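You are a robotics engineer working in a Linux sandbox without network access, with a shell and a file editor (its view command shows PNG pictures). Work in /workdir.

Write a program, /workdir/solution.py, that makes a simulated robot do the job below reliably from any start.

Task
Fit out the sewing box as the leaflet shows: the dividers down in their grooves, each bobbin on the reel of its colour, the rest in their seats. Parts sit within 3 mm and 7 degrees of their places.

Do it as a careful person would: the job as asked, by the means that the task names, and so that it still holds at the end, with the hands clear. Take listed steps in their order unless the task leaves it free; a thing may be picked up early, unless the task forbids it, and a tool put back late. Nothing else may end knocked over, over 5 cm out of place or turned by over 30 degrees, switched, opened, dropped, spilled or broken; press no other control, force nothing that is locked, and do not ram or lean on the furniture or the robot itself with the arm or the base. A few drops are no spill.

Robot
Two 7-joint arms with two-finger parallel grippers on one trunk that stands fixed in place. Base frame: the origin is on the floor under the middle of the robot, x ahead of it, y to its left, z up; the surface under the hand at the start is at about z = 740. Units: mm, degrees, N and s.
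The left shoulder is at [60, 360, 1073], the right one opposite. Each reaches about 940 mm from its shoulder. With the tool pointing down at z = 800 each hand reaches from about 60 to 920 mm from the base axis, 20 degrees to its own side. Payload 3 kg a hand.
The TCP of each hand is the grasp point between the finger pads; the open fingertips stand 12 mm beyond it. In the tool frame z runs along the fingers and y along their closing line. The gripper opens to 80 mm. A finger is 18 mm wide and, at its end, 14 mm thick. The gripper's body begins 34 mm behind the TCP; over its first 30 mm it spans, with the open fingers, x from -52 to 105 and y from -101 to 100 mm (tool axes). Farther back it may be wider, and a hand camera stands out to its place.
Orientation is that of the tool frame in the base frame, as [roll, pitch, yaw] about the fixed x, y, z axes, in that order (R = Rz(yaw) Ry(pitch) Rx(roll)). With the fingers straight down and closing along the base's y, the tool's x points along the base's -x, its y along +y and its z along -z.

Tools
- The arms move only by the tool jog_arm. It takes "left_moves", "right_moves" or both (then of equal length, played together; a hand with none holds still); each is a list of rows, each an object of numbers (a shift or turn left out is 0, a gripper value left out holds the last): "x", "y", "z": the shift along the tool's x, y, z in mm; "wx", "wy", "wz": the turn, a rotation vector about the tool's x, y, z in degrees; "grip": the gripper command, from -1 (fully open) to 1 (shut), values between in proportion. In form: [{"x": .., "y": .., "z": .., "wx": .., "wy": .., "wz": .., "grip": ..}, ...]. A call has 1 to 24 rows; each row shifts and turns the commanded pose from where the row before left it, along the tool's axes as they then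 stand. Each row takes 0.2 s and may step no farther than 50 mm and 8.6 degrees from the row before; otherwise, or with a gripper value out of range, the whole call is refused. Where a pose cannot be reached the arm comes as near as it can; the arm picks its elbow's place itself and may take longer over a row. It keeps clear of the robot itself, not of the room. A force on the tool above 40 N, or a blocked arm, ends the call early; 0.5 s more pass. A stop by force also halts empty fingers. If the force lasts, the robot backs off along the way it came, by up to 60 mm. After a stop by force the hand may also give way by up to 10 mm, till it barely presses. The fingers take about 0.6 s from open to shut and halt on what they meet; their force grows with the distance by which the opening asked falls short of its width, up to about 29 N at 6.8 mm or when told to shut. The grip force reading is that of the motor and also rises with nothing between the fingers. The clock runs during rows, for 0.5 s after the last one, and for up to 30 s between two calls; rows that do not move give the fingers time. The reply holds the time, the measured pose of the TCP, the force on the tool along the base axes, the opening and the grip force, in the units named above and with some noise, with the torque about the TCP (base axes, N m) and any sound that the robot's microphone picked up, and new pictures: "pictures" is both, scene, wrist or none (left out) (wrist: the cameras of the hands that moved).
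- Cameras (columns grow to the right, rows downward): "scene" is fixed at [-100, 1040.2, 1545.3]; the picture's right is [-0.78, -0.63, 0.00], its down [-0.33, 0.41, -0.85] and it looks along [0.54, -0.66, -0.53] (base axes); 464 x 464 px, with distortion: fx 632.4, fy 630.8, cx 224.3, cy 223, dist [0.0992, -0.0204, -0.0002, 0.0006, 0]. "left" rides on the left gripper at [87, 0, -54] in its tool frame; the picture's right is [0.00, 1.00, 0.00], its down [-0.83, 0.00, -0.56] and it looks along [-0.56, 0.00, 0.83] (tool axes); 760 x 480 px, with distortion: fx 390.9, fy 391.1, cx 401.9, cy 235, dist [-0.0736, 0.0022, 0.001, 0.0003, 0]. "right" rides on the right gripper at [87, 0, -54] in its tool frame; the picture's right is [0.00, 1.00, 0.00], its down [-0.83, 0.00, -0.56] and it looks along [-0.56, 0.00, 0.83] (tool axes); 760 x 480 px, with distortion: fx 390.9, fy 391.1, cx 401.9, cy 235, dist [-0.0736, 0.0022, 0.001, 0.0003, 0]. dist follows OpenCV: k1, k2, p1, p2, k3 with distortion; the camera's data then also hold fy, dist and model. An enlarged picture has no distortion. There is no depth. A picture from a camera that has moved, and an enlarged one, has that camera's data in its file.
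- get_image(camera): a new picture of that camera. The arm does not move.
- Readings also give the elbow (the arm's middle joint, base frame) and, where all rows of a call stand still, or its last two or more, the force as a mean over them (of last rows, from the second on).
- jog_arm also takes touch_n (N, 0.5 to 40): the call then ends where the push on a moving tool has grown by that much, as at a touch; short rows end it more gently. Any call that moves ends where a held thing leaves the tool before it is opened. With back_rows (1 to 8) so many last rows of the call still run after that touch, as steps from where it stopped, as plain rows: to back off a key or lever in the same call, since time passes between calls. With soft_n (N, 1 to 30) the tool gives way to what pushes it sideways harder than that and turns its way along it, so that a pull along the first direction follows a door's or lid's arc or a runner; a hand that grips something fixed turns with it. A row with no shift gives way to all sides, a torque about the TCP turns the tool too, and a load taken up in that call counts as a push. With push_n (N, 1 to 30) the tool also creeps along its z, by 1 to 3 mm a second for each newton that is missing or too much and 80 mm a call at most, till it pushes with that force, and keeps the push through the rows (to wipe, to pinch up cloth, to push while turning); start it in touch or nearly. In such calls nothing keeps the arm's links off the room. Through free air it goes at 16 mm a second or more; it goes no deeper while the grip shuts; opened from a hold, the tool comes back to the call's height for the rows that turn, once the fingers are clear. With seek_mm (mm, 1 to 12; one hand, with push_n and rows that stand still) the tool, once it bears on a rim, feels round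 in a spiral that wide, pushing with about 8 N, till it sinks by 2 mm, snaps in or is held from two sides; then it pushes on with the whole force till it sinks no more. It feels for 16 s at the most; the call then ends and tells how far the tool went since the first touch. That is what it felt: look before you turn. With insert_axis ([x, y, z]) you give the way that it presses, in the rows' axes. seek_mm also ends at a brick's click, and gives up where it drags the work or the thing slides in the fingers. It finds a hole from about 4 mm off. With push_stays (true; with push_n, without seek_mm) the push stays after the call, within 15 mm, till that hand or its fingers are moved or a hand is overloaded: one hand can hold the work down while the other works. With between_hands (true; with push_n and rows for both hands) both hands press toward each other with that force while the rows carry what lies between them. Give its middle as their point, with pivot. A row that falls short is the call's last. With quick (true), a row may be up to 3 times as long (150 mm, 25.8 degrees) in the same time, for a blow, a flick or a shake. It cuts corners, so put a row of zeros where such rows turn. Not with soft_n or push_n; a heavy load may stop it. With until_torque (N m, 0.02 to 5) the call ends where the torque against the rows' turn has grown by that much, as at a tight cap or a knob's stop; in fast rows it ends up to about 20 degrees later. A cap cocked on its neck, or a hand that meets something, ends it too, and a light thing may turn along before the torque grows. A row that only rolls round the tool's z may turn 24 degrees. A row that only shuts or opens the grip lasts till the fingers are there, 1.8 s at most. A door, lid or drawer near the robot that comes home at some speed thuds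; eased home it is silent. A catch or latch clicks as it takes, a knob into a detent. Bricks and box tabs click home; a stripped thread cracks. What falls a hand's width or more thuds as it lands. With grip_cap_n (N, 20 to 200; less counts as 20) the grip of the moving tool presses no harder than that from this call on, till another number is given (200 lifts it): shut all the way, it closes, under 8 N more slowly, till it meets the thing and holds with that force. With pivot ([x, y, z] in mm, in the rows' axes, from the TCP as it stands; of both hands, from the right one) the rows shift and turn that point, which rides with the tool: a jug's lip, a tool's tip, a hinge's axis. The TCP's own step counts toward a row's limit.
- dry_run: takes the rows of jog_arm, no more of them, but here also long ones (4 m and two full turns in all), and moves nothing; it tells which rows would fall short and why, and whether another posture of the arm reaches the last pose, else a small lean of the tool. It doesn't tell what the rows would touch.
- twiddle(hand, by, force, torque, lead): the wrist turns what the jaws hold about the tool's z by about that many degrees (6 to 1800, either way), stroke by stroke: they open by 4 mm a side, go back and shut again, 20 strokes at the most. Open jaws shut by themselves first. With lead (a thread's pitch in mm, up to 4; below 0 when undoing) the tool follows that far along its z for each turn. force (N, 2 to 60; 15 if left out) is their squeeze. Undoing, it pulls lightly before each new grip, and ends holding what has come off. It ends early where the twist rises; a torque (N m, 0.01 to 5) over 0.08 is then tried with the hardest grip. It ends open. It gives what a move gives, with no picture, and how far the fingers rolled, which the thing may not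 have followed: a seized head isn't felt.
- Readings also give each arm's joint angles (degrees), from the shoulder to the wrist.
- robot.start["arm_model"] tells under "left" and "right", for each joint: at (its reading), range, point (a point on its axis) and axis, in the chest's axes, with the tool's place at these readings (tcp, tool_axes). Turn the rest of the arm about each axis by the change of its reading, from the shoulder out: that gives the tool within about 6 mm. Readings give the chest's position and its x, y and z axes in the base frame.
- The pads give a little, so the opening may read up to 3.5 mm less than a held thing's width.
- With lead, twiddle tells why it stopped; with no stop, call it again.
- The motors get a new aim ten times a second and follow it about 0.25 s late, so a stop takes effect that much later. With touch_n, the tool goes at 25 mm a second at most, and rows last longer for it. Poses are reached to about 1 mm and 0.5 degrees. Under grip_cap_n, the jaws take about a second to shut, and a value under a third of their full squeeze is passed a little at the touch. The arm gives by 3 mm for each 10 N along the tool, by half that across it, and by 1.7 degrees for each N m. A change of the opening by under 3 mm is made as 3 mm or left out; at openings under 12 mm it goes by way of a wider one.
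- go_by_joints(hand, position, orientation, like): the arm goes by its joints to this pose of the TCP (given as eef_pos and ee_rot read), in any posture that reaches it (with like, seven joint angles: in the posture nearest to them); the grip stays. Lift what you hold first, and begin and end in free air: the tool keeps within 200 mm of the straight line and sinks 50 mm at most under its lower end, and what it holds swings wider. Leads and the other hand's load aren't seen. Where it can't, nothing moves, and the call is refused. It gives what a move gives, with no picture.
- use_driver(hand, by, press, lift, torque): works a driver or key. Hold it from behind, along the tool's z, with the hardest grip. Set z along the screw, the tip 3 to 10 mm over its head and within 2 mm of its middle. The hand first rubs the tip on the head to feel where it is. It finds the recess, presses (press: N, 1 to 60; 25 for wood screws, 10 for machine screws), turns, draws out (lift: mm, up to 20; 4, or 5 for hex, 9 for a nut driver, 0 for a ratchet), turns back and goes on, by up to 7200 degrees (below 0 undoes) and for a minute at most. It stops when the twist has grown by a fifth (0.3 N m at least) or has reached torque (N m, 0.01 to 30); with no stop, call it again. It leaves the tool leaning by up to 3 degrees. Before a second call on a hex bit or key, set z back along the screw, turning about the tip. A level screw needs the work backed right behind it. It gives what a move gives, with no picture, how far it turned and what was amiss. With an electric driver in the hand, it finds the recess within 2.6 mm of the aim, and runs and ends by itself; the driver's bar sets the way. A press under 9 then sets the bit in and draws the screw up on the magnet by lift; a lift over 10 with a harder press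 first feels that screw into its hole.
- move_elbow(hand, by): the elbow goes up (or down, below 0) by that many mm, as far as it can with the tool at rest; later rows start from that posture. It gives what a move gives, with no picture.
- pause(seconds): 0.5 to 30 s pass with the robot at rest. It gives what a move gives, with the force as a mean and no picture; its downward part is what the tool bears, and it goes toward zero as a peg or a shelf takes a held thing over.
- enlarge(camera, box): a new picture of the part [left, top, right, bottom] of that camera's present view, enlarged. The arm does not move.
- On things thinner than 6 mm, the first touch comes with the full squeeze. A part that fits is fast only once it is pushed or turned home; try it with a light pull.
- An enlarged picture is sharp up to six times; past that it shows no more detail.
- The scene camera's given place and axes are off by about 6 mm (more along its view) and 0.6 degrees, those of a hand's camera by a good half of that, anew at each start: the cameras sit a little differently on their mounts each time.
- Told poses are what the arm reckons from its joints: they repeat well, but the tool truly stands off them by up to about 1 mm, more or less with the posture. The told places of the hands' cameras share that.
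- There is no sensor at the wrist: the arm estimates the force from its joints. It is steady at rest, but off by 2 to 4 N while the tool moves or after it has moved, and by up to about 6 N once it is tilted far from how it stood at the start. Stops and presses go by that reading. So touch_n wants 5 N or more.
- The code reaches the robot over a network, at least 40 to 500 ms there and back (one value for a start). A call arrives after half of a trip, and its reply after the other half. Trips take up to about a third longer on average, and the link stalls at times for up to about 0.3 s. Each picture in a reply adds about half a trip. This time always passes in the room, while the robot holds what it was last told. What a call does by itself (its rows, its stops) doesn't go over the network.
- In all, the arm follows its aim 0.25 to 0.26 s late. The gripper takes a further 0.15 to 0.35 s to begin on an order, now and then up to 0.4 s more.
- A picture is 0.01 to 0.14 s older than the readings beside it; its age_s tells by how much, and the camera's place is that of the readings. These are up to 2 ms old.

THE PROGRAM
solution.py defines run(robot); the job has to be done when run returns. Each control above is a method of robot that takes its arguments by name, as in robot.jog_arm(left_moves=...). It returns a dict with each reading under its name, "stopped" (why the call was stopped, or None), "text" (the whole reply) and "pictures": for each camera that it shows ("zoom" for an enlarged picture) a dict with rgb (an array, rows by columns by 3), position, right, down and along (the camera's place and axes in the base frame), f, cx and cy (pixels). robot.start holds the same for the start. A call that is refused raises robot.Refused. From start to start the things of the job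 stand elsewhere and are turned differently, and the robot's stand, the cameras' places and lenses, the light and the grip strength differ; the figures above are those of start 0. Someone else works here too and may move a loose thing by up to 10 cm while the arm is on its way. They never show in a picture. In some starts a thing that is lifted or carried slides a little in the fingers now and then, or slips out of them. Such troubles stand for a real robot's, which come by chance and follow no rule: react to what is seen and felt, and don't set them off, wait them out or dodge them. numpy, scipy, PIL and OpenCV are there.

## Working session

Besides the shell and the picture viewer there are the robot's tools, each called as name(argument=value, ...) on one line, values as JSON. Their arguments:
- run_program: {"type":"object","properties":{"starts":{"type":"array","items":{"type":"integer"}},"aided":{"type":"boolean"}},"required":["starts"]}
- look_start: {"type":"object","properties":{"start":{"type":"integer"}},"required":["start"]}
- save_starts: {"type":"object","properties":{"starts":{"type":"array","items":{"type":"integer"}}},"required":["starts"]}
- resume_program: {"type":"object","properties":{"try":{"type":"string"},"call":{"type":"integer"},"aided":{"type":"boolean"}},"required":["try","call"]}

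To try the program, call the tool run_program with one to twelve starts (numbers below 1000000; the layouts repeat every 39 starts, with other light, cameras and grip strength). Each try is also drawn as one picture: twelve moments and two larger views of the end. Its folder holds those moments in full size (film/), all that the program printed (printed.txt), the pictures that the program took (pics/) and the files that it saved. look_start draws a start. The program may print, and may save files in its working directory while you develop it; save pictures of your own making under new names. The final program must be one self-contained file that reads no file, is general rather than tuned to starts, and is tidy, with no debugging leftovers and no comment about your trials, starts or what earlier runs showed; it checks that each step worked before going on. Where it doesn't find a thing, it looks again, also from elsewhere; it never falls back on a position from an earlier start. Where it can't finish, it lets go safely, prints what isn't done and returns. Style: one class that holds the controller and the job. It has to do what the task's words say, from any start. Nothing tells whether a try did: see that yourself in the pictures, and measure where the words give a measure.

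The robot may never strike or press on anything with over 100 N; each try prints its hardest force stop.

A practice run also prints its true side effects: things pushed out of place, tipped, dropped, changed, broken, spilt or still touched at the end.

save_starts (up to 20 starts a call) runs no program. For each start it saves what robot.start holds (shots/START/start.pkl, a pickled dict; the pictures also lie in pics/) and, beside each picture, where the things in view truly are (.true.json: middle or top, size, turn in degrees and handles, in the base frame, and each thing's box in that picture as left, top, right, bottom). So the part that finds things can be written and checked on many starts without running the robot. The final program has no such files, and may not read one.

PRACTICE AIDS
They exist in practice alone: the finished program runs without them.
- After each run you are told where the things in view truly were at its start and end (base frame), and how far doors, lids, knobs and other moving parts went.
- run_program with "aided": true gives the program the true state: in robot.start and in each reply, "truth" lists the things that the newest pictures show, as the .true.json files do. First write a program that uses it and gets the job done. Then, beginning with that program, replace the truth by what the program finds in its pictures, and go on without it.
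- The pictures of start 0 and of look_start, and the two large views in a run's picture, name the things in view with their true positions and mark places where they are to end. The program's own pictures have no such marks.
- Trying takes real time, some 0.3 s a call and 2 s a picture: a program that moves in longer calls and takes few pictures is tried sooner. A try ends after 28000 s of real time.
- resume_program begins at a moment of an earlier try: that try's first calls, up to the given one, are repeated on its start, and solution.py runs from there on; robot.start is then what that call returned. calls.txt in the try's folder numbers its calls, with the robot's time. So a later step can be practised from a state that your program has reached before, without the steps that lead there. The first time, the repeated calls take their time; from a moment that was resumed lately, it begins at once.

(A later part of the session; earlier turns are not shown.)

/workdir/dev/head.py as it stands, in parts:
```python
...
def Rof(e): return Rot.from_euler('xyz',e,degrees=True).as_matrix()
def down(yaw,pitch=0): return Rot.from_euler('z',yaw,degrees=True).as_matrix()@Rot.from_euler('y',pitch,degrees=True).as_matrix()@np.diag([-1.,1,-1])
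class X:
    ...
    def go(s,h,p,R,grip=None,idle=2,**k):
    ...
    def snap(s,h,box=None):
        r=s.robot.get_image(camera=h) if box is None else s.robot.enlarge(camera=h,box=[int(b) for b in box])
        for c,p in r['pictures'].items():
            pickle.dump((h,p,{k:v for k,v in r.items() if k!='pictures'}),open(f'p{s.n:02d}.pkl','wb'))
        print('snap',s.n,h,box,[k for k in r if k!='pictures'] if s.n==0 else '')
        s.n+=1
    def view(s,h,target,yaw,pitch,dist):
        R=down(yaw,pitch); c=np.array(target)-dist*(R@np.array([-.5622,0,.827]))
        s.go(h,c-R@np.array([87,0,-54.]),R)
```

```bash
cd /workdir; python3 - <<'E'
import pickle,numpy as np,re
from scipy.spatial.transform import Rotation as Rot
np.set_printoptions(precision=3,suppress=True,linewidth=200)
L=open('runs/005_start0/printed.txt').read().split('\n')
last=None
for l in L:
    if l.startswith('left'):
        v=re.findall(r'\[([^\]]*)\]',l); last=(np.array(eval(v[1])),np.array(eval(v[2])))
    if l.startswith('snap'):
        k=int(l.split()[1]); h,p,r=pickle.load(open(f'runs/005_start0/p{k:02d}.pkl','rb'))
        R=Rot.from_euler('xyz',last[1],degrees=True).as_matrix()
        o=p['position']-last[0]
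        print(k,last[0],last[1],R.T@o,R.T@p['along'],R.T@p['right'],'world err',o-R@[87,0,-54])
E
```

```text
0 [ 490.     6.  1185.8] [179.6  55.   89.7] [ 86.81   -1.016 -53.725] [-0.563  0.002  0.827] [ 0.001  1.    -0.002] world err [-1.016 -0.335 -0.006]
1 [ 490.     6.  1185.8] [179.6  55.   89.7] [ 86.81   -1.016 -53.725] [-0.562  0.002  0.827] [ 0.001  1.    -0.002] world err [-1.016 -0.335 -0.006]
2 [ 490.     6.  1185.8] [179.6  55.   89.7] [ 86.81   -1.016 -53.725] [-0.562  0.002  0.827] [ 0.001  1.    -0.002] world err [-1.016 -0.335 -0.006]
3 [ 490.     6.  1185.8] [179.6  55.   89.7] [ 86.81   -1.016 -53.725] [-0.562  0.002  0.827] [ 0.001  1.    -0.002] world err [-1.016 -0.335 -0.006]
4 [ 490.     6.  1185.8] [179.6  55.   89.7] [ 86.81   -1.016 -53.725] [-0.562  0.002  0.827] [ 0.001  1.    -0.002] world err [-1.016 -0.335 -0.006]
5 [530.6 193.7 978.1] [179.9 -29.9 179.9] [ 87.663   0.306 -52.948] [-0.562 -0.001  0.827] [0.001 1.    0.002] world err [-1.098  0.31  -0.581]
6 [429.4 194.  954.4] [ 180.    -0.1 -179.8] [ 87.493   0.305 -53.447] [-0.562 -0.001  0.827] [-0.     1.     0.001] world err [-0.495  0.303 -0.552]
7 [471.5 194.3 939.8] [-179.8   -9.9 -125.2] [ 86.836   1.158 -53.572] [-0.562  0.001  0.827] [ 0.001  1.    -0.001] world err [-0.895  0.738 -0.453]
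8 [465.  198.1 958.7] [-180.    -9.8  145. ] [ 87.55   -0.101 -53.276] [-0.562  0.     0.827] [0.001 1.    0.   ] world err [-0.603  0.299 -0.62 ]
9 [470.9 193.4 940.5] [-179.8  -10.2   90. ] [ 87.118  -1.486 -53.31 ] [-0.562  0.001  0.827] [ 0.001  1.    -0.001] world err [-1.488  0.237 -0.653]
10 [470.1 193.6 939.6] [-180.  -10.   55.] [ 86.354  -1.01  -53.721] [-0.563  0.001  0.827] [ 0.002  1.    -0.   ] world err [-1.165  0.098 -0.387]
11 [490.8 220.6 901.3] [179.6  10.2  55. ] [ 86.127  -1.255 -53.304] [-0.562  0.     0.827] [ 0.  1. -0.] world err [-1.588 -0.089 -0.539]
12 [451.4 167.4 900.2] [ 179.8   10.2 -125.1] [ 87.002   0.787 -53.754] [-0.563 -0.     0.827] [0. 1. 0.] world err [-0.621  0.486 -0.24 ]
13 [513.8 163.9 904.4] [-179.5  -25.1  144.8] [ 87.671  -0.187 -53.127] [-0.562  0.001  0.827] [ 0.     1.    -0.001] world err [-0.911  0.405 -0.504]
```

```bash
cd /workdir; cat > dev/vis.py <<'E'
import numpy as np, cv2, pickle, re
from scipy.spatial.transform import Rotation as Rot
from scipy.optimize import least_squares
np.set_printoptions(precision=3,suppress=True,linewidth=200)
def rz(a):
    a=np.radians(a);c,s=np.cos(a),np.sin(a);return np.array([[c,-s,0],[s,c,0],[0,0,1]])
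class V:
    def __init__(s,p):
        s.rgb=p['rgb'];s.img=cv2.GaussianBlur(p['rgb'].astype(np.float32),(0,0),0.6)
        R=np.array([p['right'],p['down'],p['along']]).T;u,_,vt=np.linalg.svd(R);s.R0=u@vt;s.t0=np.array(p['position'],float)
        s.R,s.t=s.R0.copy(),s.t0.copy()
        s.f=np.array([p['f'],p.get('fy',p['f'])]);s.c=np.array([p['cx'],p['cy']]);s.d=np.array(p.get('dist',np.zeros(5)),float)
    def cal(s,c):
        s.R=s.R0@Rot.from_rotvec(c[3:6],degrees=True).as_matrix();s.t=s.t0+s.R0@c[:3]
    def proj(s,P):
        q=(np.asarray(P,float)-s.t)@s.R;x=q[...,0]/q[...,2];y=q[...,1]/q[...,2];k1,k2,p1,p2,k3=s.d
        r=x*x+y*y;g=1+r*(k1+r*(k2+r*k3))
        return np.stack([x*g+2*p1*x*y+p2*(r+2*x*x),y*g+p1*(r+2*y*y)+2*p2*x*y],-1)*s.f+s.c
    def ray(s,u):
        u=np.asarray(u,float);K=np.array([[s.f[0],0,s.c[0]],[0,s.f[1],s.c[1]],[0,0,1]])
        n=cv2.undistortPoints(u.reshape(-1,1,2),K,s.d).reshape(-1,2)
        return (np.c_[n,np.ones(len(n))]@s.R.T).reshape(u.shape[:-1]+(3,))
    def onz(s,u,z):
        r=s.ray(u);return s.t+r*((z-s.t[2])/r[...,2:3])
    def samp(s,u):
        sh=u.shape[:-1];u=u.reshape(-1,sh[-1],2).astype(np.float32)
        return cv2.remap(s.img,u[...,0],u[...,1],cv2.INTER_LINEAR,borderMode=cv2.BORDER_REPLICATE).reshape(sh+(3,))
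def tri(vs,us):
    A=np.zeros((3,3));b=np.zeros(3)
    for v,u in zip(vs,us):
        r=v.ray(np.array(u,float));r/=np.linalg.norm(r);M=np.eye(3)-np.outer(r,r);A+=M;b+=M@v.t
    return np.linalg.solve(A,b)
def edges(v,P,T,L):
    u=v.proj(P);t=v.proj(P+T*0.1)-u;t/=np.linalg.norm(t,axis=1,keepdims=True);n=np.c_[-t[:,1],t[:,0]]
    o=np.arange(-L-1,L+1.01,0.5)
    c=sum(v.samp(u[:,None]+n[:,None]*o[None,:,None]+t[:,None]*a) for a in(-1,0,1))/3
    g=np.linalg.norm(c[:,2:]-c[:,:-2],axis=2);oo=o[1:-1];k=np.argmax(g[:,1:-1],1)+1;i=np.arange(len(P))
    a,b,cc=g[i,k-1],g[i,k],g[i,k+1];d=oo[k]+0.25*(a-cc)/np.minimum(a-2*b+cc,-1e-6)
    h,w=v.img.shape[:2]
    ok=(b>=a)&(b>=cc)&(b>4)&(u[:,0]>L+2)&(u[:,0]<w-L-3)&(u[:,1]>L+2)&(u[:,1]<h-L-3)
    return u+n*d[:,None],n,ok,b
E
python3 - <<'E'
import sys;sys.path.insert(0,'/workdir/dev')
from vis import *
v={k:V(pickle.load(open(f'/workdir/runs/005_start0/p{k:02d}.pkl','rb'))[1]) for k in range(5,14)}
def B(p): return (p-[471,194,740])@rz(-35)
pts={'corner+-':{5:(204,274),6:(208,270),7:(149,48),11:(594,289),8:(294,352)},
'corner++':{5:(382,397),6:(383,355),7:(205,305),11:(731,35),8:(499,353)},
'corner-+':{5:(597,103),6:(645,105),7:(592,305),11:(49,34)},
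'pin5':{5:(356,350),6:(360,343),7:(218,272),11:(654,163),13:(474,392)},
'pin4':{5:(388,302),6:(389,312),7:(285,272),11:(559,160),13:(479,317)},
'pin3':{5:(464,197),6:(468,231),7:(431,272),11:(341,159),13:(485,137)},
'pin2':{5:(506,138),6:(523,175),7:(512,272),11:(223,160),13:(488,27)},
'pin1':{5:(541,90),6:(579,119),7:(578,272),11:(128,162)},
'pin3foot':{6:(458,191),7:(428,234),11:(352,99),13:(468,141)},
'socket':{5:(425,241),6:(425,237),7:(368,242),11:(436,112),13:(468,214)},
'peg':{5:(293,252),7:(255,126),11:(535,229),13:(333,322)},
'ringC':{5:(358,161),6:(352,154),7:(399,121),11:(393,220),13:(333,175)},
'ringT':{5:(421,69),7:(538,122),11:(254,219)},
'g1':{5:(279,180),7:(316,56),13:(263,257)},'g2':{5:(516,199),7:(461,297),13:(545,95)},
}
for n,d in pts.items(): print(n,B(tri([v[k] for k in d],list(d.values()))))
E
```

```text
corner+- [138.038 -88.458  34.602]
corner++ [140.573  81.126  33.824]
corner-+ [-139.789   83.369   36.081]
pin5 [108.217  37.397  65.051]
pin4 [67.338 37.46  64.426]
pin3 [-20.563  38.047  65.06 ]
pin2 [-68.723  38.483  65.705]
pin1 [-108.939   39.538   65.61 ]
pin3foot [-21.578  38.61   11.31 ]
socket [20.195 37.623 23.567]
peg [ 87.057 -42.136  22.713]
ringC [ -1.627 -41.792  14.117]
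ringT [-90.837 -41.208  11.917]
g1 [ 44.131 -79.221  38.322]
g2 [-42.596  71.273  44.863]
```

```bash
cd /workdir; cat > dev/geo.py <<'E'
import sys;sys.path.insert(0,'/workdir/dev')
from vis import *
vs=[V(pickle.load(open(f'/workdir/runs/005_start0/p{k:02d}.pkl','rb'))[1]) for k in range(5,14)]
G=dict(H=36,wx=131,wy=76,fl=8,p1=-109,p2=-68,p3=-20.5,p4=68,p5=109,py=40,pr=2.3,sx=20.5,sy=40,sz=24,sr=12,si=10,cx=0,cy=-40,cz=13,cr=29,ci=26.5,tx=-89,ty=-40,tz=13,tr=26,ti=23.5,gx=89,gy=-40,gr=5.5,gz=22)
names=list(G)
def model(g,c):
    P=[];T=[];N=[]
    def line(a,b,n,name):
        a=np.array(a,float);b=np.array(b,float);s=np.linspace(.04,.96,n)[:,None];P.append(a+(b-a)*s);T.append(np.tile((b-a)/np.linalg.norm(b-a),(n,1)));N.extend([name]*n)
    def arc(x,y,z,r,side,name):
        a0=np.arctan2(c0[1]-round(y),c0[0]-round(x));a=a0+np.linspace(-1,1,14)*1.3+(np.pi if side else 0)
        P.append(np.c_[x+r*np.cos(a),y+r*np.sin(a),z+0*a]);T.append(np.c_[-np.sin(a),np.cos(a),0*a]);N.extend([name]*14)
    c0=c
    for s in(-1,1):
        line([s*140,-85,0 if s*c[0]>140 else g['H']],[s*140,85,0 if s*c[0]>140 else g['H']],20,'out')
        line([-140,s*85,0 if s*c[1]>85 else g['H']],[140,s*85,0 if s*c[1]>85 else g['H']],30,'out')
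        z=g['fl'] if s*c[0]<131 else g['H']; line([s*g['wx'],-70,z],[s*g['wx'],70,z],20,'in')
        z=g['fl'] if s*c[1]<76 else g['H']; line([-120,s*g['wy'],z],[120,s*g['wy'],z],30,'in')
        if s*c[0]<100: line([s*g['wx'],-70,g['H']],[s*g['wx'],70,g['H']],20,'intop')
        if s*c[1]<50: line([-120,s*g['wy'],g['H']],[120,s*g['wy'],g['H']],30,'intop')
    for k,(x,y,r,z0,z1) in enumerate([(g[f'p{i}'],g['py'],g['pr'],20,58) for i in range(1,6)]+[(g['gx'],g['gy'],g['gr'],10,18)]):
        d=np.array([c[0]-x,c[1]-y]);d/=np.linalg.norm(d)
        if np.hypot(c[0]-G0[k][0],c[1]-G0[k][1])>50:
          for s in(-1,1): line([x-s*d[1]*r,y+s*d[0]*r,z0],[x-s*d[1]*r,y+s*d[0]*r,z1],8,'pin%d'%k)
    for a in 'cts':
        arc(g[a+'x'],g[a+'y'],g[a+'z'],g[a+'r'],1,a+'o');arc(g[a+'x'],g[a+'y'],g[a+'z'],g[a+'i'],0,a+'i')
    return np.vstack(P),np.vstack(T),np.array(N)
G0=[(-109,40),(-68,40),(-20,40),(68,40),(109,40),(89,-40)]
x=np.r_[np.zeros(6),471,194,740,-35,[G[n] for n in names],np.zeros(6*len(vs))].astype(float)
ng=len(names)
def setv(x,i):
    vs[i].cal(x[:6]+x[10+ng+6*i:16+ng+6*i])
for L in[6,4,3,2,1.5,1.5]:
    obs=[]
    for i,v in enumerate(vs):
        setv(x,i);R=rz(x[9]);c=(v.t-x[6:9])@R;P,T,N=model(dict(zip(names,x[10:])),c)
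        u,n,ok,b=edges(v,P@R.T+x[6:9],T@R.T,L);ok&=~((u[:,1]>340)&(abs(u[:,0]-392)>135));obs.append((c,u,n,ok,N))
    def res(x):
        r=[]
        for i,(c,u,n,ok,N) in enumerate(obs):
            setv(x,i);P,T,N=model(dict(zip(names,x[10:])),c)
            r.append(((vs[i].proj(P@rz(x[9]).T+x[6:9])-u)*n).sum(1)[ok])
        return np.r_[np.concatenate(r),(x[10+ng:].reshape(-1,6)*[.5,.5,.5,5,5,5]).ravel()*0.6]
    s=least_squares(res,x,loss='cauchy',f_scale=L/5,max_nfev=12);x=s.x
    print(L,np.median(abs(s.fun)),x[:10])
print({n:round(float(a),2) for n,a in zip(names,x[10:])})
print(x[10+ng:].reshape(-1,6))
N=np.concatenate([o[4][o[3]] for o in obs]);r=s.fun[:len(N)]
print({str(n):round(float(np.median(abs(r[N==n]))),2) for n in set(N)})
E
python3 dev/geo.py
```

```text
6 0.43669954805983957 [  0.616  -0.633  -0.034  -0.34    0.43   -0.189 470.541 194.016 740.574 -35.06 ]
4 0.18548285502592993 [  1.434  -1.028   0.112  -0.448   0.414  -0.333 470.016 194.463 741.072 -34.903]
3 0.1527269648585008 [  1.865  -1.211   0.128  -0.474   0.299  -0.214 469.665 194.522 741.31  -35.057]
2 0.1376762260644266 [  2.519  -0.733  -1.223  -0.477   0.178   0.02  469.616 194.726 743.242 -35.323]
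1.5 0.1271090963380409 [  2.505  -0.732  -1.238  -0.481   0.176   0.03  469.64  194.704 743.115 -35.333]
1.5 0.12787052334995175 [  2.512  -0.751  -1.216  -0.482   0.175   0.029 469.641 194.711 743.253 -35.331]
{'H': 34.76, 'wx': 131.22, 'wy': 76.21, 'fl': 9.15, 'p1': -109.22, 'p2': -68.11, 'p3': -19.95, 'p4': 68.16, 'p5': 109.28, 'py': 40.1, 'pr': 2.56, 'sx': 21.06, 'sy': 40.01, 'sz': 25.08, 'sr': 9.31, 'si': 9.37, 'cx': -0.33, 'cy': -40.35, 'cz': 11.38, 'cr': 28.62, 'ci': 27.61, 'tx': -88.11, 'ty': -39.13, 'tz': 14.7, 'tr': 22.27, 'ti': 25.75, 'gx': 88.07, 'gy': -39.06, 'gr': 6.55, 'gz': 74101426.02}
[[ 0.381  0.226  0.058  0.069 -0.021  0.013]
 [-0.228  0.045 -0.316  0.01   0.055 -0.019]
 [-0.199  0.04  -0.01   0.015  0.027  0.021]
 [-0.31  -0.111  0.044 -0.021  0.034 -0.007]
 [ 0.431  0.078 -0.179  0.02  -0.066 -0.009]
 [-0.085 -0.14   0.145 -0.016  0.002  0.015]
 [ 0.018  0.167 -0.01  -0.001 -0.019 -0.027]
 [ 0.162 -0.077  0.126 -0.053 -0.016  0.002]
 [-0.097 -0.226  0.116 -0.013  0.     0.011]]
{'ci': 0.51, 'pin5': 0.13, 'pin4': 0.24, 'co': 0.64, 'so': 0.11, 'in': 0.13, 'pin3': 0.23, 'pin0': 0.21, 'pin1': 0.12, 'out': 0.11, 'to': 0.22, 'si': 0.08, 'pin2': 0.13, 'ti': 0.12, 'intop': 0.1}
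```

```bash
cd /workdir; cat dev/head.py > solution.py; cat >> solution.py <<'E'
def run(robot):
    x=X(robot)
    x.go('right',[450,-400,1050],down(0))
    def rz(a): return Rot.from_euler('z',a,degrees=True).as_matrix()
    def B(p): return rz(-35.3)@np.array(p,float)+[470.5,194.5,740]
    def z(w): x.snap('left',[402-w*1.58,235-w,402+w*1.58,235+w])
    x.snap('left',[160,340,320,460])                                    #0 pad
    x.view('left',B([135,0,30]),-35,0,190); z(45)     #1 groove end
    x.view('left',B([135,0,35]),-35,30,170); z(45)     #2 groove top
    x.view('left',B([44,80,30]),55,0,190); z(45)     #3 groove side
    x.view('left',B([68,40,60]),55,-15,170); z(45)     #4 pin
    x.view('left',B([20,40,20]),55,0,200); z(45)     #5 socket
    x.view('left',B([88,-40,20]),-35,0,200); z(45)     #6 peg
    x.view('left',B([0,-40,10]),-35,0,210); z(70)     #7 ring
    x.go('left',[600,250,950],down(0))
    x.view('left',[695,447,760],94,-10,200); x.snap('left');z(70)     #8,9 dividers
    x.go('left',[600,350,950],down(0))
    x.view('left',[693,174,760],0,-10,180); z(70)     #10 reel
    x.view('left',[673,272,746],0,-10,180); z(45)     #11 bobbin
    x.view('left',[742,38,775],0,-10,200); z(90)     #12 tube
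    x.go('left',[500,400,1000],down(0))
    def z(w): x.snap('right',[402-w*1.58,235-w,402+w*1.58,235+w])
    x.view('right',[700,-88,750],0,-10,200); z(60)     #13 thimble
    x.view('right',[700,-88,750],0,30,200); z(60)     #14 thimble
    x.view('right',[590,-15,765],0,-10,200); z(100)     #15 cushion
    x.view('right',[590,-15,765],0,30,200); z(100)     #16 cushion
    x.view('right',[640,-155,750],0,-10,200); z(80)     #17 tape
    x.view('right',[590,-15,765],90,-10,200); z(100)     #18 cushion
    x.view('right',[700,-88,750],90,-10,200); z(60)     #19 thimble
E
```

```text
(no output)
```

run_program(starts=[0])

```text
start 0: the program ran to its end; ended at 57 s after 42 calls; force stops 0; side effects: none; picture: runs/006_start0/film.png
truly, at the start (base frame, mm): sewing box middle [471.0, 194.0, 774.0], turned -35.0 degrees; long divider middle [693.0, 483.0, 759.0], turned 4.0 degrees; short divider middle [695.0, 447.0, 759.0], turned 4.0 degrees; short divider middle [698.0, 411.0, 759.0], turned 4.0 degrees; red cotton reel middle [693.0, 174.0, 760.0], turned -11.0 degrees; red bobbin middle [832.0, -180.0, 746.0], turned 47.0 degrees; yellow cotton reel middle [364.0, -42.0, 760.0], turned 55.0 degrees; yellow bobbin middle [504.0, -216.0, 746.0], turned -144.0 degrees; green cotton reel middle [516.0, -66.0, 760.0], turned -149.0 degrees; green bobbin middle [788.0, 157.0, 746.0], turned -129.0 degrees; blue cotton reel middle [777.0, 215.0, 760.0], turned -106.0 degrees; blue bobbin middle [560.0, -138.0, 746.0], turned -90.0 degrees; purple cotton reel middle [678.0, -245.0, 760.0], turned -7.0 degrees; purple bobbin middle [673.0, 272.0, 746.0], turned 84.0 degrees; needle tube middle [742.0, 38.0, 772.0], turned 68.0 degrees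; round tape measure middle [640.0, -155.0, 750.0], turned -127.0 degrees
truly, at the end (base frame, mm): sewing box middle [471.0, 194.0, 774.0], turned -35.0 degrees; long divider middle [693.0, 483.0, 759.0], turned 4.0 degrees; short divider middle [695.0, 447.0, 759.0], turned 4.0 degrees; short divider middle [698.0, 411.0, 759.0], turned 4.0 degrees; red cotton reel middle [693.0, 174.0, 760.0], turned -11.0 degrees; red bobbin middle [832.0, -180.0, 746.0], turned 47.0 degrees; yellow cotton reel middle [364.0, -42.0, 760.0], turned 55.0 degrees; yellow bobbin middle [504.0, -216.0, 746.0], turned -144.0 degrees; green cotton reel middle [516.0, -66.0, 760.0], turned -149.0 degrees; green bobbin middle [788.0, 157.0, 746.0], turned -129.0 degrees; blue cotton reel middle [777.0, 215.0, 760.0], turned -106.0 degrees; blue bobbin middle [560.0, -138.0, 746.0], turned -90.0 degrees; purple cotton reel middle [678.0, -245.0, 760.0], turned -7.0 degrees; purple bobbin middle [673.0, 272.0, 746.0], turned 84.0 degrees; needle tube middle [742.0, 38.0, 772.0], turned 68.0 degrees; round tape measure middle [640.0, -155.0, 750.0], turned -127.0 degrees
473.1, 280] 
left [541.3 218.1 873.1] [541.5, 218.2, 873.4] [-179.6, -0.1, -125.3] [1.1, -1.1, -0.5] None 10.1
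snap 3 left [330.9, 190, 473.1, 280] 
left [531.5 162.7 881.4] [532.1, 162.4, 880.6] [180.0, 15.4, -124.9] [0.7, -0.6, -0.9] None 11.7
snap 4 left [330.9, 190, 473.1, 280] 
left [495.3 194.7 871.4] [494.7, 194.6, 871.9] [179.9, -0.3, -124.8] [3.0, 0.5, 0.6] None 13.4
snap 5 left [330.9, 190, 473.1, 280] 
left [498.4 125.6 871.4] [498.6, 125.7, 870.9] [179.8, -0.2, 144.7] [0.4, 0.6, 0.1] None 17.1
snap 6 left [330.9, 190, 473.1, 280] 
left [421.9 179.7 869.7] [421.5, 179.7, 869.4] [179.9, 0.4, 144.8] [2.1, 0.0, 1.5] None 18.9
snap 7 left [291.4, 165, 512.6, 305] 
left [600. 250. 950.] [600.0, 251.2, 949.4] [-180.0, -0.4, -179.9] [3.1, 1.7, -1.5] None 21.1
left [698.1 402.7 865.3] [698.0, 402.7, 865.5] [-179.6, 10.0, -85.7] [1.0, -1.3, 0.7] None 24.6
snap 8 left None 
snap 9 left [291.4, 165, 512.6, 305] 
left [600. 350. 950.] [600.3, 349.2, 950.2] [179.9, -0.4, 180.0] [1.9, 0.2, 1.4] None 28.4
left [662.5 174.  851. ] [663.1, 174.3, 850.8] [-179.8, 10.2, -179.7] [1.6, 0.5, 0.4] None 30.5
snap 10 left [291.4, 165, 512.6, 305] 
left [642.5 272.  837. ] [643.0, 272.8, 837.5] [179.7, 10.0, 179.7] [0.8, -0.3, -0.3] None 32.4
snap 11 left [330.9, 190, 473.1, 280] 
left [697.6  38.  880.3] [697.6, 37.9, 881.4] [-180.0, 10.2, -180.0] [0.8, 0.7, -0.9] None 34.8
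snap 12 left [259.79999999999995, 145, 544.2, 325] 
left [ 500.  400. 1000.] [500.2, 399.8, 998.9] [-179.8, -0.1, -179.9] [0.8, -0.5, -2.1] None 38.2
right [655.6 -88.  855.3] [655.1, -89.0, 855.7] [179.8, 10.1, -179.8] [0.1, -0.2, 1.1] None 41.2
snap 13 right [307.2, 175, 496.8, 295] 
right [733.7 -88.  859.2] [723.9, -88.4, 858.1] [180.0, -25.2, 179.8] [-0.5, 0.1, 0.0] None 43.4
snap 14 right [307.2, 175, 496.8, 295] 
right [545.6 -15.  870.3] [545.6, -14.2, 870.2] [-179.9, 10.1, -179.9] [-1.0, 0.3, 1.8] None 46.3
snap 15 right [244.0, 135, 560.0, 335] 
right [623.7 -15.  874.2] [623.7, -15.2, 873.9] [-179.8, -29.9, 180.0] [-1.1, 0.3, 0.9] None 48.7
snap 16 right [244.0, 135, 560.0, 335] 
right [ 595.6 -155.   855.3] [595.5, -155.5, 855.5] [180.0, 9.7, -180.0] [-0.4, -0.7, 0.7] None 50.9
snap 17 right [275.6, 155, 528.4, 315] 
right [590.  -59.4 870.3] [590.1, -58.9, 870.4] [-179.7, 10.0, -90.3] [0.0, 0.6, 0.3] None 54.6
snap 18 right [244.0, 135, 560.0, 335] 
right [ 700.  -132.4  855.3] [700.6, -132.2, 855.1] [-179.9, 9.9, -89.9] [-0.3, 0.5, 2.4] None 56.4
snap 19 right [307.2, 175, 496.8, 295]
```

```bash
cd /workdir; cat > dev/mont.py <<'E'
import sys,pickle
from PIL import Image, ImageDraw
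d=sys.argv[1];cols=int(sys.argv[2]);w=int(sys.argv[3]);ks=sys.argv[4:];h=w*480//760
im=Image.new('RGB',(w*cols,h*((len(ks)+cols-1)//cols)))
for i,k in enumerate(ks):
    a=Image.fromarray(pickle.load(open(f'{d}/p{int(k):02d}.pkl','rb'))[1]['rgb']).rotate(180).resize((w,h),Image.LANCZOS)
    ImageDraw.Draw(a).text((3,3),k,fill=(255,255,0));im.paste(a,(w*(i%cols),h*(i//cols)))
im.save('/workdir/pics/a.png')
E
python3 dev/mont.py runs/006_start0 4 475 0 1 2 3 4 5 6 7 9 10 11 12 13 14 15 16 17 18 19 8
```

```text
(no output)
```

View /workdir/pics/a.png

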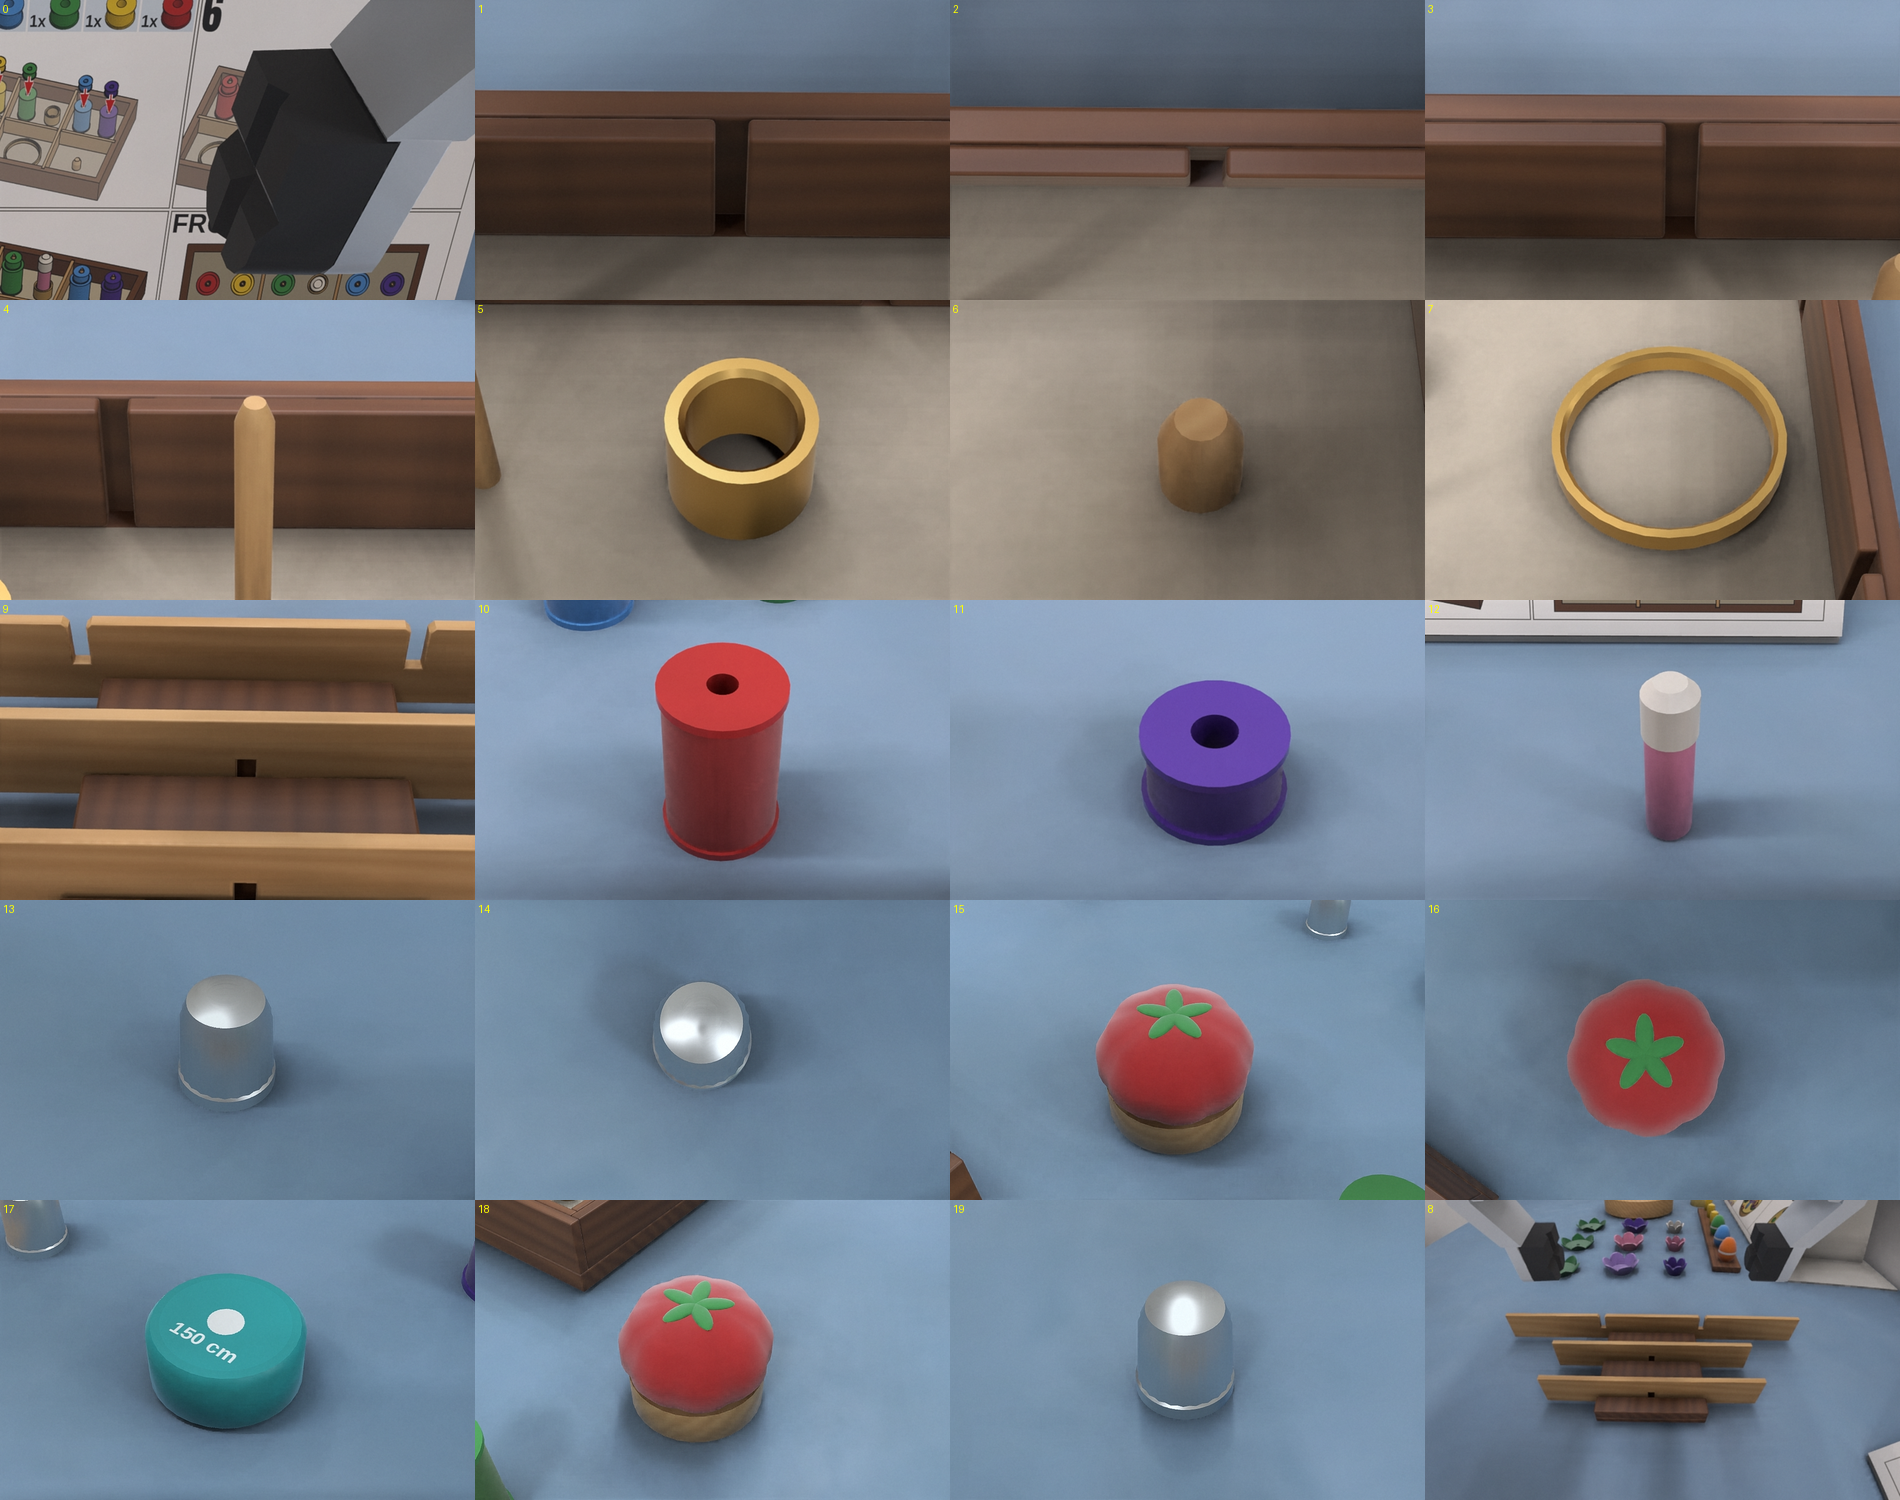

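```bash
cd /workdir
cat dev/head.py > solution.py; cat >> solution.py <<'E'
def run(robot):
    h='left'
    S={'p':np.array(robot.start[h+'_eef_pos']),'R':Rof(robot.start[h+'_ee_rot'])}
    def path(W,**k):
        rows=[]
        for p,R in W:
            p=np.array(p,float);rv=Rot.from_matrix(S['R'].T@R).as_rotvec(degrees=True);D=p-S['p']
            n=int(max(1,np.ceil(np.linalg.norm(D)/45),np.ceil(np.linalg.norm(rv)/8)))
            for i in range(n):
                d=S['R'].T@D/n
                rows.append(dict(zip(['x','y','z','wx','wy','wz'],map(float,np.r_[d,rv/n]))));S['R']=S['R']@Rot.from_rotvec(rv/n,degrees=True).as_matrix()
            S['p']=p
        while rows:
            r=robot.jog_arm(left_moves=rows[:24],**k);rows=rows[24:]
        S['r']=r
    def err(p,R):
        r=S['r'];return np.r_[np.array(r[h+'_eef_pos'])-p,Rot.from_matrix(Rof(r[h+'_ee_rot'])@R.T).as_rotvec(degrees=True)]
    def off(p,R,e): return p+e[:3],Rot.from_rotvec(e[3:],degrees=True).as_matrix()@R
    def show(t,p,R): print(t,np.round(err(p,R),2).tolist(),S['r'][h+'_force'],round(S['r']['time'],1))
    robot.jog_arm(right_moves=[{'y':-40.0}]*4)
    rng=np.random.default_rng(0)
    for p,R in [(np.array([500.,200,870]),down(-35)),(np.array([680.,150,870]),down(80))]:
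        up=np.array([0,0,1.])
        path([(p+50*up,R)]);path([(p,R)]);show('direct',p,R)
        path([(p,R)]*3);show('idle',p,R)
        for i in range(2):
            path([(p+15*up,R)]*2+[(p+z*up,R) for z in(12,9,6,3,0,0)]);show('again',p,R)
        c=np.zeros(6)
        for i in range(8):
            c-=0.7*err(p,R);path([off(p,R,c)]*2);show('integ',p,R)
        for z in(1,2,3,5): path([off(p-z*up,R,c)]*2);show('down%d'%z,p-z*up,R)
        for t in range(3):
            path([(p+rng.normal(size=3)*10,R)])
            W=[];d=np.array([2.5,2.5,2.5,1,1,1])*rng.choice([-1,1],6)
            for k in range(20): W.append(off(p,R,d*(-1)**(k//2)*(1-k/20)))
            path(W+[(p,R)]*2);show('dither',p,R)
        for z in(1,2,3,5): path([(p-z*up,R)]*2);show('down%d'%z,p-z*up,R)
        for t in range(3):
            d=np.array([6,6,6,2,2,2])*rng.choice([-1,1],6)
            path([off(p,R,d*k) for k in (1,1,.8,.6,.4,.3,.2,.15,.1,.05,0,0,0)]);show('slow',p,R)
E
```

```text
(no output)
```

run_program(starts=[0], aided=true)

```text
start 0: the program ran to its end; ended at 108 s after 61 calls; force stops 0; side effects: none; picture: runs/007_start0/film.png
truly, at the start (base frame, mm): sewing box middle [471.0, 194.0, 774.0], turned -35.0 degrees; long divider middle [693.0, 483.0, 759.0], turned 4.0 degrees; short divider middle [695.0, 447.0, 759.0], turned 4.0 degrees; short divider middle [698.0, 411.0, 759.0], turned 4.0 degrees; red cotton reel middle [693.0, 174.0, 760.0], turned -11.0 degrees; red bobbin middle [832.0, -180.0, 746.0], turned 47.0 degrees; yellow cotton reel middle [364.0, -42.0, 760.0], turned 55.0 degrees; yellow bobbin middle [504.0, -216.0, 746.0], turned -144.0 degrees; green cotton reel middle [516.0, -66.0, 760.0], turned -149.0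 degrees; green bobbin middle [788.0, 157.0, 746.0], turned -129.0 degrees; blue cotton reel middle [777.0, 215.0, 760.0], turned -106.0 degrees; blue bobbin middle [560.0, -138.0, 746.0], turned -90.0 degrees; purple cotton reel middle [678.0, -245.0, 760.0], turned -7.0 degrees; purple bobbin middle [673.0, 272.0, 746.0], turned 84.0 degrees; needle tube middle [742.0, 38.0, 772.0], turned 68.0 degrees; round tape measure middle [640.0, -155.0, 750.0], turned -127.0 degrees
truly, at the end (base frame, mm): sewing box middle [471.0, 194.0, 774.0], turned -35.0 degrees; long divider middle [693.0, 483.0, 759.0], turned 4.0 degrees; short divider middle [695.0, 447.0, 759.0], turned 4.0 degrees; short divider middle [698.0, 411.0, 759.0], turned 4.0 degrees; red cotton reel middle [693.0, 174.0, 760.0], turned -11.0 degrees; red bobbin middle [832.0, -180.0, 746.0], turned 47.0 degrees; yellow cotton reel middle [364.0, -42.0, 760.0], turned 55.0 degrees; yellow bobbin middle [504.0, -216.0, 746.0], turned -144.0 degrees; green cotton reel middle [516.0, -66.0, 760.0], turned -149.0 degrees; green bobbin middle [788.0, 157.0, 746.0], turned -129.0 degrees; blue cotton reel middle [777.0, 215.0, 760.0], turned -106.0 degrees; blue bobbin middle [560.0, -138.0, 746.0], turned -90.0 degrees; purple cotton reel middle [678.0, -245.0, 760.0], turned -7.0 degrees; purple bobbin middle [673.0, 272.0, 746.0], turned 84.0 degrees; needle tube middle [742.0, 38.0, 772.0], turned 68.0 degrees; round tape measure middle [640.0, -155.0, 750.0], turned -127.0 degrees
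.1, 0.8] 19.1
down2 [-0.1, 0.3, -0.3, 0.03, -0.14, 0.4] [2.0, 1.0, 0.4] 20.1
down3 [-0.1, 0.3, -0.4, 0.03, -0.14, 0.4] [1.7, 1.7, -0.2] 21.1
down5 [0.0, 0.4, -0.3, 0.03, -0.14, 0.4] [1.7, 0.0, 0.5] 22.2
dither [-0.3, 0.5, -0.1, -0.11, -0.16, 0.1] [0.4, 0.9, -0.3] 28.0
dither [-0.4, -0.1, 0.2, 0.02, -0.14, 0.1] [1.4, 1.9, 0.8] 33.9
dither [-0.3, 0.0, 0.2, -0.02, 0.14, -0.1] [0.8, 1.0, -0.6] 39.9
down1 [-0.4, 0.1, -0.1, -0.02, 0.14, -0.1] [1.3, 1.1, -1.4] 40.9
down2 [-0.4, 0.2, 0.0, -0.02, 0.14, -0.1] [1.5, 1.5, -1.3] 42.0
down3 [-0.5, 0.1, -0.1, -0.02, 0.14, -0.1] [1.6, 0.8, -1.1] 43.0
down5 [-0.3, 0.2, -0.1, -0.02, 0.14, -0.1] [2.6, 0.6, -0.2] 44.0
slow [-0.6, -0.1, 0.2, -0.2, -0.11, 0.1] [-0.2, 1.5, -1.6] 47.2
slow [-0.2, -0.5, 0.5, 0.05, -0.28, 0.1] [-1.0, -0.2, -0.4] 50.5
slow [-0.3, -0.3, 0.5, 0.02, -0.14, 0.2] [2.4, -1.9, 0.5] 53.7
direct [-0.3, -0.5, 0.0, 0.02, 0.1, 0.1] [1.5, 0.7, -0.2] 58.4
idle [-0.6, -0.6, -0.3, 0.12, 0.08, 0.1] [-0.2, -0.8, -0.8] 59.6
again [-0.6, -0.6, -0.4, 0.02, 0.1, 0.1] [0.8, 0.6, -0.7] 61.9
again [-0.4, -0.5, -0.3, 0.02, 0.1, 0.1] [1.7, -0.8, 0.5] 64.1
integ [-0.4, -0.5, -0.1, 0.12, 0.08, 0.1] [1.6, -0.8, 0.5] 65.1
integ [0.3, 0.0, -0.2, 0.02, 0.1, 0.1] [1.3, 0.1, -0.3] 66.2
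integ [-0.4, 0.9, 0.0, -0.33, -0.14, -0.4] [1.2, 0.6, -0.5] 67.2
integ [0.4, 0.2, -0.1, 0.12, 0.08, 0.1] [0.3, 0.9, 1.1] 68.2
integ [0.3, 0.2, -0.1, 0.12, 0.08, 0.1] [0.2, 0.9, 0.9] 69.3
integ [-0.5, -0.5, -0.2, 0.12, 0.08, 0.1] [0.5, 0.2, 1.8] 70.4
integ [0.2, 0.3, 0.0, -0.33, -0.15, 0.1] [3.0, -1.2, 0.2] 71.4
integ [0.3, 0.3, 0.1, -0.33, -0.15, 0.1] [3.0, -1.0, 0.2] 72.4
down1 [0.1, 0.1, 0.8, 0.12, 0.08, -0.4] [2.7, -1.1, -0.2] 73.5
down2 [0.2, -0.3, 0.5, 0.02, 0.1, -0.4] [2.9, 0.5, -0.9] 74.5
down3 [-0.1, -0.1, 0.4, 0.02, 0.1, -0.4] [-0.3, 0.7, -1.5] 75.5
down5 [-0.2, -0.2, 0.6, 0.02, 0.1, -0.4] [1.5, -0.5, -0.3] 76.6
dither [-0.7, -0.1, -0.2, -0.06, 0.21, 0.2] [0.2, 0.0, -0.6] 82.4
dither [-0.6, -0.3, -0.6, 0.08, -0.12, 0.2] [1.8, 0.9, 1.2] 88.3
dither [-0.5, 0.2, -0.1, -0.2, 0.03, -0.1] [1.1, -0.3, 1.3] 94.2
down1 [-0.6, 0.1, 0.0, -0.2, 0.03, -0.1] [-0.6, 0.5, 1.0] 95.2
down2 [-0.7, 0.3, 0.0, -0.2, 0.03, -0.1] [-0.6, 0.7, 0.9] 96.2
down3 [-0.6, 0.3, 0.0, -0.2, 0.03, -0.1] [-0.1, 0.2, 0.8] 97.3
down5 [-0.8, 0.4, 0.0, -0.2, 0.03, -0.1] [0.6, 0.8, -1.1] 98.3
slow [-0.3, 0.5, -0.4, -0.3, 0.05, -0.1] [0.9, 0.4, 0.6] 101.5
slow [-1.1, -0.6, -0.8, 0.39, -0.07, 0.1] [0.6, -1.1, -0.3] 104.8
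slow [-1.4, -0.2, -0.5, 0.05, -0.31, -0.3] [1.2, -0.8, 1.1] 108.0
```

```bash
cd /workdir; cat runs/007*/printed.txt
```

```text
direct [0.0, 0.1, 0.1, 0.02, -0.14, -0.1] [1.9, -2.1, 0.2] 4.1
idle [0.0, 0.2, 0.1, 0.02, -0.14, -0.1] [2.4, -1.8, -0.4] 5.3
again [0.0, 0.3, -0.4, 0.02, -0.14, -0.1] [0.3, 0.5, 0.8] 7.5
again [0.1, 0.4, -0.4, 0.02, -0.14, -0.1] [1.7, 1.4, 0.3] 9.8
integ [-0.5, 0.0, -0.3, 0.02, -0.14, -0.1] [2.8, 1.2, 1.1] 10.8
integ [-0.2, 0.3, 0.1, 0.02, -0.14, -0.1] [2.6, 0.6, -0.9] 11.8
integ [0.3, -0.6, 0.3, -0.27, 0.31, 0.4] [0.5, -1.1, -0.7] 12.9
integ [-0.5, -0.1, 0.2, 0.02, -0.14, -0.1] [0.2, 2.0, 0.0] 13.9
integ [0.5, 0.6, 0.0, 0.02, -0.14, -0.1] [0.8, 2.0, -0.4] 14.9
integ [-0.4, 0.1, 0.3, 0.02, -0.14, -0.1] [1.7, 0.4, -0.5] 16.0
integ [0.3, -0.7, 0.2, 0.04, 0.58, -0.1] [1.7, 0.6, -1.1] 17.0
integ [-0.5, -0.1, 0.2, 0.03, -0.14, 0.4] [1.2, 0.5, -1.7] 18.0
down1 [-0.1, 0.2, -0.3, 0.03, -0.14, 0.4] [1.6, 1.1, 0.8] 19.1
down2 [-0.1, 0.3, -0.3, 0.03, -0.14, 0.4] [2.0, 1.0, 0.4] 20.1
down3 [-0.1, 0.3, -0.4, 0.03, -0.14, 0.4] [1.7, 1.7, -0.2] 21.1
down5 [0.0, 0.4, -0.3, 0.03, -0.14, 0.4] [1.7, 0.0, 0.5] 22.2
dither [-0.3, 0.5, -0.1, -0.11, -0.16, 0.1] [0.4, 0.9, -0.3] 28.0
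dither [-0.4, -0.1, 0.2, 0.02, -0.14, 0.1] [1.4, 1.9, 0.8] 33.9
dither [-0.3, 0.0, 0.2, -0.02, 0.14, -0.1] [0.8, 1.0, -0.6] 39.9
down1 [-0.4, 0.1, -0.1, -0.02, 0.14, -0.1] [1.3, 1.1, -1.4] 40.9
down2 [-0.4, 0.2, 0.0, -0.02, 0.14, -0.1] [1.5, 1.5, -1.3] 42.0
down3 [-0.5, 0.1, -0.1, -0.02, 0.14, -0.1] [1.6, 0.8, -1.1] 43.0
down5 [-0.3, 0.2, -0.1, -0.02, 0.14, -0.1] [2.6, 0.6, -0.2] 44.0
slow [-0.6, -0.1, 0.2, -0.2, -0.11, 0.1] [-0.2, 1.5, -1.6] 47.2
slow [-0.2, -0.5, 0.5, 0.05, -0.28, 0.1] [-1.0, -0.2, -0.4] 50.5
slow [-0.3, -0.3, 0.5, 0.02, -0.14, 0.2] [2.4, -1.9, 0.5] 53.7
direct [-0.3, -0.5, 0.0, 0.02, 0.1, 0.1] [1.5, 0.7, -0.2] 58.4
idle [-0.6, -0.6, -0.3, 0.12, 0.08, 0.1] [-0.2, -0.8, -0.8] 59.6
again [-0.6, -0.6, -0.4, 0.02, 0.1, 0.1] [0.8, 0.6, -0.7] 61.9
again [-0.4, -0.5, -0.3, 0.02, 0.1, 0.1] [1.7, -0.8, 0.5] 64.1
integ [-0.4, -0.5, -0.1, 0.12, 0.08, 0.1] [1.6, -0.8, 0.5] 65.1
integ [0.3, 0.0, -0.2, 0.02, 0.1, 0.1] [1.3, 0.1, -0.3] 66.2
integ [-0.4, 0.9, 0.0, -0.33, -0.14, -0.4] [1.2, 0.6, -0.5] 67.2
integ [0.4, 0.2, -0.1, 0.12, 0.08, 0.1] [0.3, 0.9, 1.1] 68.2
integ [0.3, 0.2, -0.1, 0.12, 0.08, 0.1] [0.2, 0.9, 0.9] 69.3
integ [-0.5, -0.5, -0.2, 0.12, 0.08, 0.1] [0.5, 0.2, 1.8] 70.4
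integ [0.2, 0.3, 0.0, -0.33, -0.15, 0.1] [3.0, -1.2, 0.2] 71.4
integ [0.3, 0.3, 0.1, -0.33, -0.15, 0.1] [3.0, -1.0, 0.2] 72.4
down1 [0.1, 0.1, 0.8, 0.12, 0.08, -0.4] [2.7, -1.1, -0.2] 73.5
down2 [0.2, -0.3, 0.5, 0.02, 0.1, -0.4] [2.9, 0.5, -0.9] 74.5
down3 [-0.1, -0.1, 0.4, 0.02, 0.1, -0.4] [-0.3, 0.7, -1.5] 75.5
down5 [-0.2, -0.2, 0.6, 0.02, 0.1, -0.4] [1.5, -0.5, -0.3] 76.6
dither [-0.7, -0.1, -0.2, -0.06, 0.21, 0.2] [0.2, 0.0, -0.6] 82.4
dither [-0.6, -0.3, -0.6, 0.08, -0.12, 0.2] [1.8, 0.9, 1.2] 88.3
dither [-0.5, 0.2, -0.1, -0.2, 0.03, -0.1] [1.1, -0.3, 1.3] 94.2
down1 [-0.6, 0.1, 0.0, -0.2, 0.03, -0.1] [-0.6, 0.5, 1.0] 95.2
down2 [-0.7, 0.3, 0.0, -0.2, 0.03, -0.1] [-0.6, 0.7, 0.9] 96.2
down3 [-0.6, 0.3, 0.0, -0.2, 0.03, -0.1] [-0.1, 0.2, 0.8] 97.3
down5 [-0.8, 0.4, 0.0, -0.2, 0.03, -0.1] [0.6, 0.8, -1.1] 98.3
slow [-0.3, 0.5, -0.4, -0.3, 0.05, -0.1] [0.9, 0.4, 0.6] 101.5
slow [-1.1, -0.6, -0.8, 0.39, -0.07, 0.1] [0.6, -1.1, -0.3] 104.8
slow [-1.4, -0.2, -0.5, 0.05, -0.31, -0.3] [1.2, -0.8, 1.1] 108.0
```

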